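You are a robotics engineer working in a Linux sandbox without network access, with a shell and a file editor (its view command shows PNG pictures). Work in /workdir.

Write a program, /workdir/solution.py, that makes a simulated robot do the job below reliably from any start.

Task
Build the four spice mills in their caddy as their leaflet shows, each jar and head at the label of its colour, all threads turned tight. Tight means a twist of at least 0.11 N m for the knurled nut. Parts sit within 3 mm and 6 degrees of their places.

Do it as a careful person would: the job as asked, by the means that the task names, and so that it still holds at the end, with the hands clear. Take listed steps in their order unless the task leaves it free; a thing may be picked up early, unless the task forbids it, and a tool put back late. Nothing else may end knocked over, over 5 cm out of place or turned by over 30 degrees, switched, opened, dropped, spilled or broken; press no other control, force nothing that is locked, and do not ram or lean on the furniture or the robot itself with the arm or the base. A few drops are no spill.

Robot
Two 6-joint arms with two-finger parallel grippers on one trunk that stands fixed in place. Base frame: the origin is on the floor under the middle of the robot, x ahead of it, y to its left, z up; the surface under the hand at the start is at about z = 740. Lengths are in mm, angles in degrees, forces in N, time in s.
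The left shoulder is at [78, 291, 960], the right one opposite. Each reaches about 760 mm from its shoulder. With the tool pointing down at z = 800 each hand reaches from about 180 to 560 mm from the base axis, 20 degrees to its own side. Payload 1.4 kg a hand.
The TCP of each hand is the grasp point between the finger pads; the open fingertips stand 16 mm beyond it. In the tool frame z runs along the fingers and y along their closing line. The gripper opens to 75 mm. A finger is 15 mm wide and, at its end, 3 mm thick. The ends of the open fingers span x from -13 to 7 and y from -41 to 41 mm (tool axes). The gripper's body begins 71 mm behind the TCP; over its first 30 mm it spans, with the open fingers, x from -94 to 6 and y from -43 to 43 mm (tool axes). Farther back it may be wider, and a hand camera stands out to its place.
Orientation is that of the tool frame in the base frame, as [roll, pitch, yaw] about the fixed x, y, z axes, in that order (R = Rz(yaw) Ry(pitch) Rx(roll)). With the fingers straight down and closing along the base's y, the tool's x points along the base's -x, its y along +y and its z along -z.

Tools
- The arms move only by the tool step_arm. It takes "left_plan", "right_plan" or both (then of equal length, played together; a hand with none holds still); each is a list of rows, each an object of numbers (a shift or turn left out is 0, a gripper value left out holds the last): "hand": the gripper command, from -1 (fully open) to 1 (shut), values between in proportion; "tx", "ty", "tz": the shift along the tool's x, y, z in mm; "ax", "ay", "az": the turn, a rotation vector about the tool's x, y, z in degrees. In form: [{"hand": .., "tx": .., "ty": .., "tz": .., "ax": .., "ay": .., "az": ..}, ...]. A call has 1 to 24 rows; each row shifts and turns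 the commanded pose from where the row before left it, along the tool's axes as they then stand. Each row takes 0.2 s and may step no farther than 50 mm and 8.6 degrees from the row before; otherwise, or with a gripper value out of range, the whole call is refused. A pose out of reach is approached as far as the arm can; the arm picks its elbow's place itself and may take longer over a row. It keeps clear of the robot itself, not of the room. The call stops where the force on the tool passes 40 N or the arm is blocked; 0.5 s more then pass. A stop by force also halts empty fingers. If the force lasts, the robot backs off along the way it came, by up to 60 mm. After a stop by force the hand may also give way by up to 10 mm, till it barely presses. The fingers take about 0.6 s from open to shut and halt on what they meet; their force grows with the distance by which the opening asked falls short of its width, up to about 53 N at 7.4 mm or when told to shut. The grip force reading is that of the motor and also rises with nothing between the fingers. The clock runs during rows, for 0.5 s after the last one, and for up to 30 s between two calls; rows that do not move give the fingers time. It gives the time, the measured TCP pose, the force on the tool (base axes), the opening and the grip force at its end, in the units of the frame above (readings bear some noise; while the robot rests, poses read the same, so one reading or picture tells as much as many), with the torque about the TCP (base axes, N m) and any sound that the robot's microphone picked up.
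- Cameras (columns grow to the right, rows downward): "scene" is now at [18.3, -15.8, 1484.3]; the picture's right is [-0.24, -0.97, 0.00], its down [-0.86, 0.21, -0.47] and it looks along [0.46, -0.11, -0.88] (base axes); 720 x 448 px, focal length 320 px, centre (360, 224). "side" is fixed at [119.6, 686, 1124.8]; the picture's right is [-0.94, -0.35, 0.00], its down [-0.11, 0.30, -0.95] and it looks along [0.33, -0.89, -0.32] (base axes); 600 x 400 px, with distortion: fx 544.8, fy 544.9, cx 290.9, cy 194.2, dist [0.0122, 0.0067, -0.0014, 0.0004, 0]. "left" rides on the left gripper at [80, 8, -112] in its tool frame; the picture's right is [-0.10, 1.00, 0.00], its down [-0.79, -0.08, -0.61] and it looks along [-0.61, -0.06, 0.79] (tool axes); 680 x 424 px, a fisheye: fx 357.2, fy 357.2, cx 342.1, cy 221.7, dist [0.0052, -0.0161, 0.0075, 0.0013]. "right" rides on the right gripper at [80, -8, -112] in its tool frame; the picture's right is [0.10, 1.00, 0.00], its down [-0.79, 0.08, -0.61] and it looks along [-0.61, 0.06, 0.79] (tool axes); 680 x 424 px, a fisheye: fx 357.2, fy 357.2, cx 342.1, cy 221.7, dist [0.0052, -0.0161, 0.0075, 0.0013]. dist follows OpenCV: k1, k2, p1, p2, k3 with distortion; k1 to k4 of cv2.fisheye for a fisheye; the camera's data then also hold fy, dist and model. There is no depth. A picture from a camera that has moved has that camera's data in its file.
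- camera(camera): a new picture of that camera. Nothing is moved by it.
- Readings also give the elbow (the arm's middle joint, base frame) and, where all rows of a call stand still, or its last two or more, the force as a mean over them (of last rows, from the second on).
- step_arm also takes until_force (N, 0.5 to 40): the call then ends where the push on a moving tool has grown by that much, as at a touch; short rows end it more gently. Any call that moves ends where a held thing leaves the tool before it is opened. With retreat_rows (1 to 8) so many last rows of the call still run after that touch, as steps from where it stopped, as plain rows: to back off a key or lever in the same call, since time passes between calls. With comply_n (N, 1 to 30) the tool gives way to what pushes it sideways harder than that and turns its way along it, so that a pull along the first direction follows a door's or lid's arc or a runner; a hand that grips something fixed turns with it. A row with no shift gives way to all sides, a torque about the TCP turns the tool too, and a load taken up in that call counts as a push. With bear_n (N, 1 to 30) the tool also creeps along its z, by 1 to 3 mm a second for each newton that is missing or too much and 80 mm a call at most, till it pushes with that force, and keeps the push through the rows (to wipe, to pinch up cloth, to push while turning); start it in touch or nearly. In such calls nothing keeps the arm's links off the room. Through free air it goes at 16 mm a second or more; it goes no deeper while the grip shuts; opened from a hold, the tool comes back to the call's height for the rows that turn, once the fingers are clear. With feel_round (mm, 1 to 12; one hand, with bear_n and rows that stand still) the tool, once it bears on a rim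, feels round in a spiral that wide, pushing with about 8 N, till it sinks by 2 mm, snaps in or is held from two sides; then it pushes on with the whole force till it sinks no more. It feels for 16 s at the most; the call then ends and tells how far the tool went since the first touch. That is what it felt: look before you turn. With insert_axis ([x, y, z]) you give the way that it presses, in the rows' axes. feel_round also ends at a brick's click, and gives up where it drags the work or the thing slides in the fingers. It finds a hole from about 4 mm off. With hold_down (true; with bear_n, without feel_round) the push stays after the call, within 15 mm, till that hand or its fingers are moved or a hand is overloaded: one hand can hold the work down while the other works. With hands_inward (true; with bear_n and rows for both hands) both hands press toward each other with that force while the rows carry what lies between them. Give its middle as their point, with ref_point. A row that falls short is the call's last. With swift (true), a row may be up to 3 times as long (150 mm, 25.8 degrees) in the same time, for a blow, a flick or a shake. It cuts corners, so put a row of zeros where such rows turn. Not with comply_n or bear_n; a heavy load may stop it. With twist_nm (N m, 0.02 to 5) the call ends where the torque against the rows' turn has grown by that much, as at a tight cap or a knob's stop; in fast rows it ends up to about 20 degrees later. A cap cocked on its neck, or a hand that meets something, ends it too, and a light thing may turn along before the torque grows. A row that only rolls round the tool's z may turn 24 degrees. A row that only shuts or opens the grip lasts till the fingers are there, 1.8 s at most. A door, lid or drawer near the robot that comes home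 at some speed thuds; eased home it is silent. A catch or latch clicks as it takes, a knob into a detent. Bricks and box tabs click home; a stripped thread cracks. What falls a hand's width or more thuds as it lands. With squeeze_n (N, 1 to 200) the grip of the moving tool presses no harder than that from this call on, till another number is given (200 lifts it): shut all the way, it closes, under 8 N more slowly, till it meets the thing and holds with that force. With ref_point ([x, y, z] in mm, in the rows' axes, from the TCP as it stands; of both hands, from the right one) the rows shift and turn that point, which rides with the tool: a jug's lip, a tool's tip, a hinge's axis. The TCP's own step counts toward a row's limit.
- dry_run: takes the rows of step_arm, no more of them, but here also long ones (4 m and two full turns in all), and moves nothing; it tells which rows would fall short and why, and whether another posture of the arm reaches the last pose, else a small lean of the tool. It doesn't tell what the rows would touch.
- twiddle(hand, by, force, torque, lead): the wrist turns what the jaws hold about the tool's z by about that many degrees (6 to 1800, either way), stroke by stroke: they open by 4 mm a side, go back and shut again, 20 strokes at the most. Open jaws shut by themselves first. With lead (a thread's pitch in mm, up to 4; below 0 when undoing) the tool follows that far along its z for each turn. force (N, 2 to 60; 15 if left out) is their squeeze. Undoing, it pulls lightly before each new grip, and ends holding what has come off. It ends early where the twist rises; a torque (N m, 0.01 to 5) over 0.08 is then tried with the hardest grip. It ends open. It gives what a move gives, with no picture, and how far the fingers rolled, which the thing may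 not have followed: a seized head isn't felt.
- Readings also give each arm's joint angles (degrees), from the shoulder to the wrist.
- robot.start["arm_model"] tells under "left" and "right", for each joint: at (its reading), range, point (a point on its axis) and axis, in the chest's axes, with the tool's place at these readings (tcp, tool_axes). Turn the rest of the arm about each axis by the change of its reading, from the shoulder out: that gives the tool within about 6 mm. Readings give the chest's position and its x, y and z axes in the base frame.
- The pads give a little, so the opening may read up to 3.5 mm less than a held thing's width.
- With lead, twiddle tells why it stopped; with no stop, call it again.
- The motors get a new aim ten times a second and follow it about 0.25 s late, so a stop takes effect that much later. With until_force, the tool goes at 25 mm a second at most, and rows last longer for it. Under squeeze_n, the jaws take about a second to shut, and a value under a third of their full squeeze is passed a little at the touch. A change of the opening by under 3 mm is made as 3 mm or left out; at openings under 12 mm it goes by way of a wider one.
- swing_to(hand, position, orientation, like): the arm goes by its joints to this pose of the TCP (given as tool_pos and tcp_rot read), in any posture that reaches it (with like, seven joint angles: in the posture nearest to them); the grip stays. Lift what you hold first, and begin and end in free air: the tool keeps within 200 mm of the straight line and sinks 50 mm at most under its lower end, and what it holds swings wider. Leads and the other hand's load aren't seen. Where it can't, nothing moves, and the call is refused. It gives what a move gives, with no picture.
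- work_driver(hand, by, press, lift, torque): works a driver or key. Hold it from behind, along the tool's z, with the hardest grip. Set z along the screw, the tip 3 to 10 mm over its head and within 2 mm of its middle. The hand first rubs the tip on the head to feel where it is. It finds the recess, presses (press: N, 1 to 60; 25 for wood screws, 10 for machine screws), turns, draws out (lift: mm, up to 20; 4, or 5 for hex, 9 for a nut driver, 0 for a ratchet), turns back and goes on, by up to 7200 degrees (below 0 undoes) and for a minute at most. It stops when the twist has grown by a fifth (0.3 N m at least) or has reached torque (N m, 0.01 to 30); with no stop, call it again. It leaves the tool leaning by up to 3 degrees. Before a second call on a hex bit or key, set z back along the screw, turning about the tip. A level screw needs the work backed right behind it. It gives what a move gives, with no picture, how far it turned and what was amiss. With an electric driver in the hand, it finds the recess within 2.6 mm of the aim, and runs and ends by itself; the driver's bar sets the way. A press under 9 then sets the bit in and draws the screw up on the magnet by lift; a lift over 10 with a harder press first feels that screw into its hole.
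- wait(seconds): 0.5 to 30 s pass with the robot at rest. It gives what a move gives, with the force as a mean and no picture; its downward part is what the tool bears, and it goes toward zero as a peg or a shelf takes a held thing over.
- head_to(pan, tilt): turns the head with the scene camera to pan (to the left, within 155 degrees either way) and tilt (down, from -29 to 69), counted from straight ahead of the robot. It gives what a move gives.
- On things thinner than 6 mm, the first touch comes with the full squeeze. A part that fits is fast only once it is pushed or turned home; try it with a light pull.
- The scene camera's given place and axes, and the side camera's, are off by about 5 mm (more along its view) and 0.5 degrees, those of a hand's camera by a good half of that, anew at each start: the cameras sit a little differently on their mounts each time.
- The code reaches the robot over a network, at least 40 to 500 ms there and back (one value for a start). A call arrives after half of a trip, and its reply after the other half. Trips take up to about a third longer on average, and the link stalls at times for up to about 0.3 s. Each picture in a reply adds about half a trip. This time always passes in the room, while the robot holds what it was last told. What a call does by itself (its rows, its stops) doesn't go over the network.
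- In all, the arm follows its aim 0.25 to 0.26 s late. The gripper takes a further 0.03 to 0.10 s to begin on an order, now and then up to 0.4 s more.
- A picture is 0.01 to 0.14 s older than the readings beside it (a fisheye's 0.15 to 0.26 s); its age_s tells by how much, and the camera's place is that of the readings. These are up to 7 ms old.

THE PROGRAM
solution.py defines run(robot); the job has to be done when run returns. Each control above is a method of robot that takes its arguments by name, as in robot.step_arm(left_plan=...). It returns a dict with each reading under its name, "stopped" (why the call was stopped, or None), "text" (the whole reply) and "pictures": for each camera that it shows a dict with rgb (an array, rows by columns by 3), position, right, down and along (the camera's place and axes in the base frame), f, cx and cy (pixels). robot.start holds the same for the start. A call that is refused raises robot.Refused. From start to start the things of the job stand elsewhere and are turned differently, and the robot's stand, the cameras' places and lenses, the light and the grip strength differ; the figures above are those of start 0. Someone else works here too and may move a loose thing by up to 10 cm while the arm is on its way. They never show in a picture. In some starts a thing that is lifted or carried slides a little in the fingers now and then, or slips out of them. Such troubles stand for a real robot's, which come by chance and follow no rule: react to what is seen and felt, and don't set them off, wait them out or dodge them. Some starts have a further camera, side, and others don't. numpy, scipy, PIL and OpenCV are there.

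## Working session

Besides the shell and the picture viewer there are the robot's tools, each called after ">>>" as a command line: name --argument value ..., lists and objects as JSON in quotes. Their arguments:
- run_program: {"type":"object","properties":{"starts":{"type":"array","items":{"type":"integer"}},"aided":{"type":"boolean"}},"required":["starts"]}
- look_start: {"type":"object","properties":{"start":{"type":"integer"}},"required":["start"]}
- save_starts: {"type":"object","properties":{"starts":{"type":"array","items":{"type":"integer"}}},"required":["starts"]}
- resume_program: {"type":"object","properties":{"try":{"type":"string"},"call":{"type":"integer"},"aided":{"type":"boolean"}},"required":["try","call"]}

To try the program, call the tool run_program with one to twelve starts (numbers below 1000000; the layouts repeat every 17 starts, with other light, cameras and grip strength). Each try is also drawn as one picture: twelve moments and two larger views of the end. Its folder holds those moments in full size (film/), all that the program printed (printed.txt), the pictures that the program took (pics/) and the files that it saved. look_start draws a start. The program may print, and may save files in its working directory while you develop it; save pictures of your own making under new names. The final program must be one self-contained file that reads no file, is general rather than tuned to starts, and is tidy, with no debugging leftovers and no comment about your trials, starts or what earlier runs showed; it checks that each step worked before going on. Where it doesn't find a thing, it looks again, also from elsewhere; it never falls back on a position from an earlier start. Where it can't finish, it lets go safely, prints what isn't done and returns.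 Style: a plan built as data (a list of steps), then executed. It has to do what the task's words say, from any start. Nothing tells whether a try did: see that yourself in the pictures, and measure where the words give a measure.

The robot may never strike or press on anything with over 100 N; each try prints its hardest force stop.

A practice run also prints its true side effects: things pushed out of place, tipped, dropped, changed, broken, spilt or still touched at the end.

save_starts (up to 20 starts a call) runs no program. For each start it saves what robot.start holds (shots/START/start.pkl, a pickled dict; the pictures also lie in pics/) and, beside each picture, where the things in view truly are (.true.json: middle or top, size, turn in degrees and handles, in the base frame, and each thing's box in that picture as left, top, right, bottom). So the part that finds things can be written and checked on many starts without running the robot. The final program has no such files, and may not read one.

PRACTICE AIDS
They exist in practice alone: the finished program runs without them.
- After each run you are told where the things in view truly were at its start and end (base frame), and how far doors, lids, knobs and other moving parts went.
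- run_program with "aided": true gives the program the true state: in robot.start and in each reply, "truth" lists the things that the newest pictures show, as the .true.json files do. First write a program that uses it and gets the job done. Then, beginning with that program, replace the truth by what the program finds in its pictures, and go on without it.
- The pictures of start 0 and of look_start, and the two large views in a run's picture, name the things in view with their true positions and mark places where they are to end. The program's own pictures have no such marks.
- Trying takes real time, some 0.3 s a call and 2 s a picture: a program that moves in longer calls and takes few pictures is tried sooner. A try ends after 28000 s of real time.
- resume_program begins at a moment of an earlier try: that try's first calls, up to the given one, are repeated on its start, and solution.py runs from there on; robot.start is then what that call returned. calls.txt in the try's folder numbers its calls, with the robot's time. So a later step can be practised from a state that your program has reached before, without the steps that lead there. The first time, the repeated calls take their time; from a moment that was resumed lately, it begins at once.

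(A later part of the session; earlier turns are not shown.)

```bash
cd /workdir && ls -la . src dev runs | head -150 && cat build.sh && wc -l src/*.py dev/*.py
```

```text
.:
total 116
drwxr-xr-x 10 agent agent  4096 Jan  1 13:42 .
drwxr-xr-x 22 root  root   4096 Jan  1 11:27 ..
drwxr-xr-x  2 agent agent  4096 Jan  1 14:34 __pycache__
-rwxr-xr-x  1 agent agent   187 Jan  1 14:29 build.sh
drwxr-xr-x  2 agent agent  4096 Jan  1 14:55 dev
-rw-r--r--  1 agent agent   593 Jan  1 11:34 mont.py
drwxr-xr-x  2 agent agent  4096 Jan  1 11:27 pics
drwxr-xr-x 34 agent agent  4096 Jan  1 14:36 runs
drwxr-xr-x 19 agent agent  4096 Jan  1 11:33 shots
-rw-r--r--  1 agent agent 59114 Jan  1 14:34 solution.py
drwxr-xr-x  2 agent agent  4096 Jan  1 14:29 src
drwxr-xr-x  3 agent agent  4096 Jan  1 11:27 start0
-rw-r--r--  1 agent agent   785 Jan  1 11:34 tab.py
drwxr-xr-x  2 agent agent  4096 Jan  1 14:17 v

dev:
total 164
drwxr-xr-x  2 agent agent 4096 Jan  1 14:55 .
drwxr-xr-x 10 agent agent 4096 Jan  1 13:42 ..
-rw-r--r--  1 agent agent  650 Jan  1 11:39 an1.py
-rw-r--r--  1 agent agent  680 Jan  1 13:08 an3.py
-rw-r--r--  1 agent agent  431 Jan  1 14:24 b1.py
-rw-r--r--  1 agent agent 4866 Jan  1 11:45 ba0.py
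-rw-r--r--  1 agent agent 2137 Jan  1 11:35 base0.py
-rw-r--r--  1 agent agent  795 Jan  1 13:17 cal1.py
-rw-r--r--  1 agent agent 4144 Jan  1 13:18 cal2.py
-rw-r--r--  1 agent agent 1305 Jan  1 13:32 cal3.py
-rw-r--r--  1 agent agent  706 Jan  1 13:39 cal4.py
-rw-r--r--  1 agent agent 1489 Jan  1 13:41 cal5.py
-rw-r--r--  1 agent agent 1624 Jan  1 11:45 cam.py
-rw-r--r--  1 agent agent 1407 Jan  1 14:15 d1.py
-rw-r--r--  1 agent agent 1348 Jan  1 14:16 d2.py
-rw-r--r--  1 agent agent  924 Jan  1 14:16 d3.py
-rw-r--r--  1 agent agent 3313 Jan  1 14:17 d4.py
-rw-r--r--  1 agent agent  907 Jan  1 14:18 d5.py
-rw-r--r--  1 agent agent 1092 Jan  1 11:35 e1.py
-rw-r--r--  1 agent agent 1644 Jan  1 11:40 e2.py
-rw-r--r--  1 agent agent 1791 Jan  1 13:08 e3.py
-rw-r--r--  1 agent agent 1492 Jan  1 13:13 e4.py
-rw-r--r--  1 agent agent 1956 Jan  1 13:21 e5.py
-rw-r--r--  1 agent agent 3025 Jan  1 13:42 e6.py
-rw-r--r--  1 agent agent  266 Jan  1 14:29 e7.py
-rw-r--r--  1 agent agent  588 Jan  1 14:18 f1.py
-rw-r--r--  1 agent agent 1393 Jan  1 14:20 f2.py
-rw-r--r--  1 agent agent 2959 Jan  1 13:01 fit0.py
-rw-r--r--  1 agent agent 1398 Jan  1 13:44 g1.py
-rw-r--r--  1 agent agent  700 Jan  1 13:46 g2.py
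-rw-r--r--  1 agent agent 2563 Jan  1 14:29 head.py
-rw-r--r--  1 agent agent 1953 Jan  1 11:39 kin.py
-rw-r--r--  1 agent agent  972 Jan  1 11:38 kin0.py
-rw-r--r--  1 agent agent 2430 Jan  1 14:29 lib.py
-rw-r--r--  1 agent agent  866 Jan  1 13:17 o1.py
-rw-r--r--  1 agent agent  426 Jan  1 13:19 o2.py
-rw-r--r--  1 agent agent  919 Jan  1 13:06 plot.py
-rw-r--r--  1 agent agent 1361 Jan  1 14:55 s1.py
-rw-r--r--  1 agent agent  572 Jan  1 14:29 t1.py

runs:
total 136
drwxr-xr-x 34 agent agent 4096 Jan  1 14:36 .
drwxr-xr-x 10 agent agent 4096 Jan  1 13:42 ..
drwxr-xr-x  3 agent agent 4096 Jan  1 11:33 002_start1
drwxr-xr-x  4 agent agent 4096 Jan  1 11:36 003_start0
drwxr-xr-x  4 agent agent 4096 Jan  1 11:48 004_start0
drwxr-xr-x  4 agent agent 4096 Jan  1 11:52 004_start17
drwxr-xr-x  4 agent agent 4096 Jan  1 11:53 004_start2
drwxr-xr-x  4 agent agent 4096 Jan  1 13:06 005_start1
drwxr-xr-x  4 agent agent 4096 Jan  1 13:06 005_start5
drwxr-xr-x  4 agent agent 4096 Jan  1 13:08 006_start1
drwxr-xr-x  4 agent agent 4096 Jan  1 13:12 007_start1
drwxr-xr-x  4 agent agent 4096 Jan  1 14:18 008_start0
drwxr-xr-x  4 agent agent 4096 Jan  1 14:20 008_start10
drwxr-xr-x  4 agent agent 4096 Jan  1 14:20 008_start11
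drwxr-xr-x  4 agent agent 4096 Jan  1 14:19 008_start12
drwxr-xr-x  4 agent agent 4096 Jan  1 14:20 008_start15
drwxr-xr-x  4 agent agent 4096 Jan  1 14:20 008_start3
drwxr-xr-x  4 agent agent 4096 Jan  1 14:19 008_start4
drwxr-xr-x  4 agent agent 4096 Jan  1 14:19 008_start8
drwxr-xr-x  4 agent agent 4096 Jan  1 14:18 008_start9
drwxr-xr-x  4 agent agent 4096 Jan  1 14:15 009_start0
drwxr-xr-x  4 agent agent 4096 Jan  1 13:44 010_start0
drwxr-xr-x  4 agent agent 4096 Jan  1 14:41 011_start0
drwxr-xr-x  4 agent agent 4096 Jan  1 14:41 011_start1
drwxr-xr-x  4 agent agent 4096 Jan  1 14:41 011_start10
drwxr-xr-x  4 agent agent 4096 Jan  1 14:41 011_start11
drwxr-xr-x  4 agent agent 4096 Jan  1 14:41 011_start13
drwxr-xr-x  4 agent agent 4096 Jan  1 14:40 011_start14
drwxr-xr-x  4 agent agent 4096 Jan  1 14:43 011_start16
drwxr-xr-x  4 agent agent 4096 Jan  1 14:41 011_start2
drwxr-xr-x  4 agent agent 4096 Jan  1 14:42 011_start3
drwxr-xr-x  4 agent agent 4096 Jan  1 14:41 011_start5
drwxr-xr-x  4 agent agent 4096 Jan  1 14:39 011_start6
drwxr-xr-x  4 agent agent 4096 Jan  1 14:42 011_start7

src:
total 80
drwxr-xr-x  2 agent agent  4096 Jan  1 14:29 .
drwxr-xr-x 10 agent agent  4096 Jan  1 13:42 ..
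-rw-r--r--  1 agent agent  5258 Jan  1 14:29 10_geom.py
-rw-r--r--  1 agent agent 11756 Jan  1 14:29 20_arm.py
-rw-r--r--  1 agent agent  5189 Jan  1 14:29 30_calib.py
-rw-r--r--  1 agent agent  4109 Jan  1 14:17 40_shapes.py
-rw-r--r--  1 agent agent 10767 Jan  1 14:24 45_find.py
-rw-r--r--  1 agent agent  3952 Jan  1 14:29 50_room.py
-rw-r--r--  1 agent agent  5554 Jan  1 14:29 55_plan.py
-rw-r--r--  1 agent agent  9700 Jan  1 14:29 60_job.py
#!/bin/bash
# build.sh dev/eN.py : experiment = dev helpers + library + experiment's run()
cd /workdir; cat dev/head.py src/[1-8]*.py "$@" > solution.py; python -m py_compile solution.py
   125 src/10_geom.py
   233 src/20_arm.py
    87 src/30_calib.py
    93 src/40_shapes.py
   212 src/45_find.py
    76 src/50_room.py
   107 src/55_plan.py
   178 src/60_job.py
    14 dev/an1.py
    14 dev/an3.py
     9 dev/b1.py
    93 dev/ba0.py
    56 dev/base0.py
    10 dev/cal1.py
    57 dev/cal2.py
    16 dev/cal3.py
    10 dev/cal4.py
    18 dev/cal5.py
    36 dev/cam.py
    22 dev/d1.py
    27 dev/d2.py
    19 dev/d3.py
    56 dev/d4.py
    16 dev/d5.py
    20 dev/e1.py
    35 dev/e2.py
    36 dev/e3.py
    25 dev/e4.py
    30 dev/e5.py
    59 dev/e6.py
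     7 dev/e7.py
    10 dev/f1.py
    23 dev/f2.py
    45 dev/fit0.py
    22 dev/g1.py
    12 dev/g2.py
    49 dev/head.py
    51 dev/kin.py
    19 dev/kin0.py
    44 dev/lib.py
    15 dev/o1.py
     8 dev/o2.py
    12 dev/plot.py
    18 dev/s1.py
     9 dev/t1.py
  2133 total
```

```bash
cd /workdir && cat src/10_geom.py src/20_arm.py
```

```text
import itertools

import cv2
import numpy as np
from scipy import ndimage, sparse
from scipy.optimize import linear_sum_assignment
from scipy.spatial.transform import Rotation

DEG = np.pi / 180
UP = np.array([0.0, 0.0, 1.0])


# ---------------------------------------------------------------- geometry

def turn(vector):
    """Rotation matrices of rotation vectors (radians)."""
    return Rotation.from_rotvec(np.asarray(vector, float)).as_matrix()


def turn_of(matrix):
    return Rotation.from_matrix(matrix).as_rotvec()


def wrap(angle, period=2 * np.pi):
    return (angle + period / 2) % period - period / 2


def unit(v):
    return v / (np.linalg.norm(v, axis=-1, keepdims=True) + 1e-12)


def about_z(angle):
    return turn(np.multiply.outer(angle, UP))


def lattice(*axes):
    return np.stack(np.meshgrid(*axes, indexing="ij"), -1).reshape(-1, len(axes))


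def span(half, step):
    return np.arange(-int(half / step), int(half / step) + 1) * step


def attitude(yaw, lean=0.0):
    """Tool axes for fingers that point down, lean toward the heading `yaw` and close level."""
    yaw, lean = np.broadcast_arrays(yaw, lean)
    angles = np.stack([yaw, np.pi - lean], -1)
    return Rotation.from_euler("ZY", angles).as_matrix()


class Chain:
    """Kinematics of one arm, from the robot's own arm model."""

    SQUARE = np.radians([0, 0, 90, 90, 90, 0])

    def __init__(self, start, side):
        model = start["arm_model"][side]
        self.joints = [i for i, axis in enumerate(model["axis"]) if any(axis)]
        self.limits = np.radians(np.array(model["range"])[self.joints])
        self.zero = np.radians(np.array(model["at"])[self.joints])
        chest = np.array(start["chest position"], float)
        self.points = np.array(model["point"])[self.joints] + chest
        self.axes = unit(np.array(model["axis"])[self.joints])
        self.tcp = np.array(model["tcp"]) + chest
        self.tilt, self.shift = np.eye(3), np.zeros(3)
        self.tool = Rotation.from_matrix(np.array(model["tool_axes"]).T).as_matrix()
        tcp, tool, points, axes = self.frames(self.SQUARE)
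        self.tcp, self.tool, self.points, self.axes = tcp, tool.round(), points, axes.round()
        self.zero = self.SQUARE
        self.points[:, 1] = self.tcp[1] = points[0, 1]
        self.signs = self.axes.sum(1)
        wrist = np.array([points[5, 0], points[0, 1], points[4, 2]])
        self.wrist = self.tool.T @ (wrist - self.tcp)
        self.drop = points[3, 2] - wrist[2]

    def frames(self, q):
        """TCP, tool axes, joint points and joint axes at joint angles q."""
        steps = turn(self.axes * (q - self.zero)[:, None])
        rot, shift, points, axes = self.tilt, self.shift, [], []
        for point, axis, step in zip(self.points, self.axes, steps):
            points.append(rot @ point + shift)
            axes.append(rot @ axis)
            shift = shift + rot @ (point - step @ point)
            rot = rot @ step
        return rot @ self.tcp + shift, rot @ self.tool, np.array(points), np.array(axes)

    def pose(self, q):
        return self.frames(q)[:2]

    def jacobian(self, q):
        tcp, _, points, axes = self.frames(q)
        return np.vstack([np.cross(axes, tcp - points).T, axes.T])

    def solve(self, tcp, rot):
        """Joint angles for one pose or many; not a number where out of reach."""
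        base, shoulder, elbow, pitch = self.points[:4]
        tcp, rot = (tcp - self.shift) @ self.tilt, self.tilt.T @ rot
        wrist = tcp + rot @ self.wrist - base
        heading = np.arctan2(wrist[..., 1], wrist[..., 0])
        local = turn(-heading[..., None] * UP) @ rot @ self.tool.T
        bend = np.arctan2(local[..., 0, 2], local[..., 2, 2])
        sway = -np.arcsin(np.clip(local[..., 1, 2], -1, 1))
        roll = np.arctan2(local[..., 1, 0], local[..., 1, 1])
        out = np.hypot(wrist[..., 0], wrist[..., 1]) + self.drop * np.sin(bend) - (shoulder - base)[0]
        up = wrist[..., 2] + self.drop * np.cos(bend) - (shoulder - base)[2]
        upper, fore = np.linalg.norm(elbow - shoulder), np.linalg.norm(pitch - elbow)
        kink = np.arctan2((pitch - elbow)[0], (pitch - elbow)[2])
        with np.errstate(invalid="ignore"):
            fold = np.arccos((out ** 2 + up ** 2 - upper ** 2 - fore ** 2) / (2 * upper * fore))
        lift = np.arctan2(out, up) - np.arctan2(fore * np.sin(fold), upper + fore * np.cos(fold))
        angles = [heading, lift, fold - kink, wrap(bend - lift - fold + kink), sway, roll]
        return self.SQUARE + np.stack(angles, -1) * self.signs

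    def weight(self, q, load=0.0):
        """Torque (N m) that gravity puts on each joint, with `load` kg in the hand."""
        tcp, rot, points, axes = self.frames(q)
        wrist = tcp + rot @ self.wrist
        lumps = [((points[1] + points[2]) / 2, 1.4, 2), ((points[2] + points[3]) / 2, 1.0, 3),
                 ((points[3] + wrist) / 2, 0.45, 4), (wrist + 20 * rot[:, 2], 0.4, 5),
                 (wrist + rot @ [15, 0, 75], 0.7, 6), (tcp, load, 6)]
        lever = np.cross(axes, UP)
        torque = np.zeros(6)
        for place, mass, carried_by in lumps:
            torque[:carried_by] += 9.81e-3 * mass * ((place - points) * lever).sum(1)[:carried_by]
        return torque


# ---------------------------------------------------------------- cameras

def hand_pieces(width):
    """Corners (tool frame) of the convex pieces of the gripper that its camera sees."""
    finger = np.array([(4.5, 0, 16.5), (4.5, 3, 16.5), (-9, 0, 16.5), (-9, 3, 16.5), (-36, 0, -23), (4.5, 11, -12)])
    root = np.array([(4.5, 0, -12), (4.5, 11, -12), (-36, 0, -23), (4.5, 25, -50), (4.5, 28, -66), (4.5, 0, -66), (-75, 0, -56)])
    body = np.array([(x, y, z) for x in (-90, 5) for y in (-62, 62) for z in (-63, -110)], float)
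    return [(piece + [0, width / 2, 0]) * [1, side, 1] for piece in (finger, root) for side in (1, -1)] + [body]


class View:
    """A picture with its lens and the camera's place."""

    def __init__(self, picture, place=None, axes=None):
        self.rgb = picture["rgb"]
        self.focal = np.array([picture["f"], picture.get("fy", picture["f"])])
        self.centre = np.array([picture["cx"], picture["cy"]])
        self.fisheye = picture["dist"] if picture.get("model") == "fisheye" else None
        given = np.array([picture["right"], picture["down"], picture["along"]]).T
        self.place = np.array(picture["position"]) if place is None else place
        self.axes = Rotation.from_matrix(given).as_matrix() if axes is None else axes

    def bent(self, angle):
        k, square = self.fisheye, angle * angle
        return 1 + square * (k[0] + square * (k[1] + square * (k[2] + square * k[3])))

    def pixels(self, local):
        """Pixels of points given in the camera's axes."""
        if self.fisheye is None:
            return local[..., :2] / np.maximum(local[..., 2:], 1e-6) * self.focal + self.centre
        radius = np.hypot(local[..., 0], local[..., 1]) + 1e-9
        angle = np.arctan2(radius, local[..., 2])
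        return local[..., :2] * (angle * self.bent(angle) / radius)[..., None] * self.focal + self.centre

    def project(self, points):
        return self.pixels((np.asarray(points) - self.place) @ self.axes)

    def bearings(self, pixels):
        """Unit rays, in the camera's axes, through pixels."""
        flat = (np.asarray(pixels, float) - self.centre) / self.focal
        radius = np.linalg.norm(flat, axis=-1, keepdims=True) + 1e-12
        angle = np.arctan(radius) if self.fisheye is None else radius
        for _ in range(0 if self.fisheye is None else 5):
            angle = radius / self.bent(angle)
        return np.concatenate([flat * np.sin(angle) / radius, np.cos(angle)], -1)

    def edges(self):
        if not hasattr(self, "field"):
            self.field = edge_field(self.rgb)
        return self.field

    def clear(self):
        """Mask of the picture's part that the hand does not cover."""
        if not hasattr(self, "mask"):
            self.mask = np.zeros(self.rgb.shape[:2], np.uint8)
            self.mask[3:-3, 3:-3] = 255
            for piece in hand_pieces(self.width):
                corners = piece[:, None] + np.linspace(0, 1, 6)[:, None, None, None] * (piece - piece[:, None])
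                pixels = self.project(self.tcp + corners.reshape(-1, 3) @ self.tool.T)
                cv2.fillPoly(self.mask, [cv2.convexHull(pixels.round().astype(np.int32))], 0)
            self.mask = cv2.erode(self.mask, np.ones((7, 7), np.uint8))
        return self.mask

    def shows(self, pixels):
        return sample(self.clear(), pixels.reshape(-1, 1, 2) if pixels.ndim < 3 else pixels).reshape(pixels.shape[:-1]) > 127

    def on_level(self, pixels, height):
        rays = self.bearings(pixels) @ self.axes.T
        return self.place + rays * (height - self.place[2]) / rays[..., 2:]


# ---------------------------------------------------------------- arms

STRAIGHT = 13.8 * DEG


class Trouble(Exception):
    """A step went otherwise than planned."""


class Arm:
    """One arm, steered by where its hand truly is: offsets, sag, play and friction are allowed for."""

    STICK = np.radians([0.45, 1.3, 0.95, 1.25, 0.95, 0.75])
    SAG = np.radians([0.0, 0.04, 0.07, 0.35, 0.52, 0.35])
    PLAY = np.radians([0.18, 0.1, 0.06, 0.08, 0.16, 0.1])
    PLAY_WIDTH = np.radians([0.1, 0.4, 0.4, 0.5, 0.4, 0.3])

    def __init__(self, robot, side):
        self.robot, self.side = robot, side
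        self.motors = Chain(robot.start, side)
        self.chain = Chain(robot.start, side)
        self.offsets = np.zeros(6)
        self.ahead, self.behind = self.STICK.copy(), -self.STICK
        self.read(robot.start)
        self.command = self.q.copy()
        self.aim = self.reading
        outward = 1 if side == "left" else -1
        self.aside = np.array([230.0, 470 * outward, 1020]), attitude(0.3 * outward)
        camera = View(robot.start["pictures"][side])
        tcp, rot = self.reading
        self.mount = rot.T @ (camera.place - tcp), rot.T @ camera.axes

    def read(self, reply):
        self.reply = reply
        rot = Rotation.from_euler("xyz", reply[self.side + "_tcp_rot"], degrees=True).as_matrix()
        self.reading = np.array(reply[self.side + "_tool_pos"], float), rot
        self.q = self.motors.solve(*self.reading)
        self.width = reply[self.side + "_grip_width"]

    def yielding(self, q, lag):
        """How far the links stand from the motors' readings, apart from the fixed offsets."""
        return self.SAG * self.chain.weight(q) - self.PLAY * np.tanh(lag / self.PLAY_WIDTH)

    def links(self):
        return self.q + self.offsets + self.yielding(self.q, self.command - self.q)

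    def pose(self):
        return self.chain.pose(self.links())

    def look(self):
        tcp, rot = self.pose()
        picture = self.robot.camera(camera=self.side)["pictures"][self.side]
        view = View(picture, tcp + rot @ self.mount[0], rot @ self.mount[1])
        view.side, view.width, view.joints = self.side, self.width, self.links() - self.offsets
        view.tcp, view.tool = tcp, rot
        view.raw = self.q, self.command - self.q  #DEV
        return view

    def send(self, commands, hand=None, **options):
        """Play joint commands as rows of the tool."""
        rows, last = [], self.command
        for command in commands:
            (here, now), (there, then) = self.motors.pose(last), self.motors.pose(command)
            parts = int(max(np.linalg.norm(there - here) / 42, np.linalg.norm(turn_of(now.T @ then)) / DEG / 7.5)) + 1
            for share in np.arange(1, parts + 1) / parts:
                tcp, rot = self.motors.pose(last + (command - last) * share)
                step = np.r_[self.aim[1].T @ (tcp - self.aim[0]), turn_of(self.aim[1].T @ rot) / DEG]
                rows.append(dict(zip(("tx", "ty", "tz", "ax", "ay", "az"), step.tolist())))
                self.aim = tcp, rot
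            last = command
        if hand is not None:
            rows[0]["hand"] = float(hand)
        self.command = last
        for first in range(0, len(rows), 24):
            self.read(self.robot.step_arm(**{self.side + "_plan": rows[first:first + 24]}, **options))
            why = self.reply["stopped"] or next((key for key in self.reply if "out of reach" in key), None)
            if why:
                self.hold_still()
                raise Trouble(f"the {self.side} arm was stopped: {why}")

    def hold_still(self):
        """Make the pose that the motors read the commanded one."""
        self.command, self.aim = self.q.copy(), self.reading
        angles = Rotation.from_matrix(self.aim[1]).as_euler("xyz", degrees=True)
        try:
            self.read(self.robot.swing_to(hand=self.side, position=self.aim[0].tolist(), orientation=angles.tolist(),
                                          like=self.reply[self.side + "_joint angles"]))
        except self.robot.Refused:
            pass

    def follow(self, path, hand=None, free=True, **options):
        """Draw the links along a path of true joint angles; in free air, learn how far each joint trails."""
        commands, last, lag, way = [], self.links(), self.command - self.q, np.zeros(6)
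        for goal in path:
            moving = np.abs(goal - last) > 0.04 * DEG
            way = np.where(moving, np.sign(goal - last), way)
            lag = np.where(moving, np.where(way > 0, self.ahead, self.behind), lag)
            last = np.where(moving, goal, last)
            commands.append(last - self.offsets - self.yielding(last, lag) + lag)
        self.send(commands, hand, **options)
        if free:
            change = np.clip(self.command - self.q - lag, -0.6 * DEG, 0.6 * DEG) * np.abs(way)
            self.ahead = np.clip(self.ahead + change * np.where(way > 0, 0.9, 0.4), 0.2 * self.STICK, 2.2 * self.STICK)
            self.behind = np.clip(self.behind + change * np.where(way < 0, 0.9, 0.4), -2.2 * self.STICK, -0.2 * self.STICK)

    def sweep(self, *goals, hand=None):
        """Go through true joint angles, all joints together, and ease into the last."""
        path = [self.links()]
        for goal in goals:
            count = int(np.abs(goal - path[-1]).max() / DEG / 5) + 1
            path += list(np.linspace(path[-1], goal, count + 1)[1:])
        before, end = path[-2:]
        self.follow(path[1:-1] + [end + (before - end) * share for share in (0.4, 0.12, 0, 0)], hand, free=False)

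    def reaches(self, q, margin=3.0):
        """Whether true joint angles lie well within the joints' ranges, with the elbow bent."""
        low, high = self.chain.limits.T + self.offsets
        low = np.maximum(low, [-np.inf, -np.inf, STRAIGHT + self.offsets[2] + 12 * DEG] + [-np.inf] * 3)
        return ((q > low + margin * DEG) & (q < high - margin * DEG)).all(-1)

    def joints_for(self, tcp, rot):
        q = self.chain.solve(tcp, rot)
        if not self.reaches(q, 1.0).all():
            raise Trouble(f"a pose lies out of the {self.side} arm's reach")
        return q

    def glide(self, tcp, rot, pace=8.0, free=True):
        """Go straight to a true pose, `pace` mm a row, and ease into it."""
        here, now = self.pose()
        swing = turn_of(rot @ now.T)
        count = int(max(np.linalg.norm(tcp - here), np.linalg.norm(swing) * 150) / pace) + 1
        shares = np.r_[np.arange(1, count), count - 0.3, count, count][:, None] / count
        self.follow(self.joints_for(here + shares * (tcp - here), turn(shares * swing) @ now), free=free)

    def settle(self, tcp, rot, point, within=(0.35, 0.35, 0.7, 0.8, 0.8, 0.8), tries=8):
        """Bring a point of the tool to its place (mm, degrees), moving only the joints that are worth their jitter."""
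        scale = 1 / (np.array(within) * [1, 1, 1, DEG, DEG, DEG])
        for attempt in range(tries + 1):
            q = self.links()
            here, now = self.chain.pose(q)
            error = np.r_[tcp + rot @ point - here - now @ point, turn_of(rot @ now.T)] * scale
            if np.abs(error).max() < 1 or attempt == tries:
                DEV.setdefault("settle", []).append((attempt, error / scale))  #DEV
                return
            slopes = self.chain.jacobian(q)
            slopes[:3] += np.cross(slopes[3:].T, now @ point).T
            slopes *= scale[:, None]
            choices = []
            for used in lattice(*[(0, 1)] * 6)[1:]:
                step = np.linalg.lstsq(slopes * used, error, rcond=None)[0]
                jitter = used * np.where(step * (self.command - self.q) > 0, 0.06, 0.13) * DEG
                choices.append((((error - slopes @ step) ** 2).sum() + ((slopes * jitter) ** 2).sum(), step))
            step = min(choices, key=lambda choice: choice[0])[1]
            self.follow([q + 0.6 * step, q + step, q + step])

    def open(self, width):
        self.send([self.command] * 3, hand=np.clip(1 - width / 37.5, -1, 1))

    def shut(self, force):
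        self.send([self.command] * 3, hand=1, squeeze_n=force)
```

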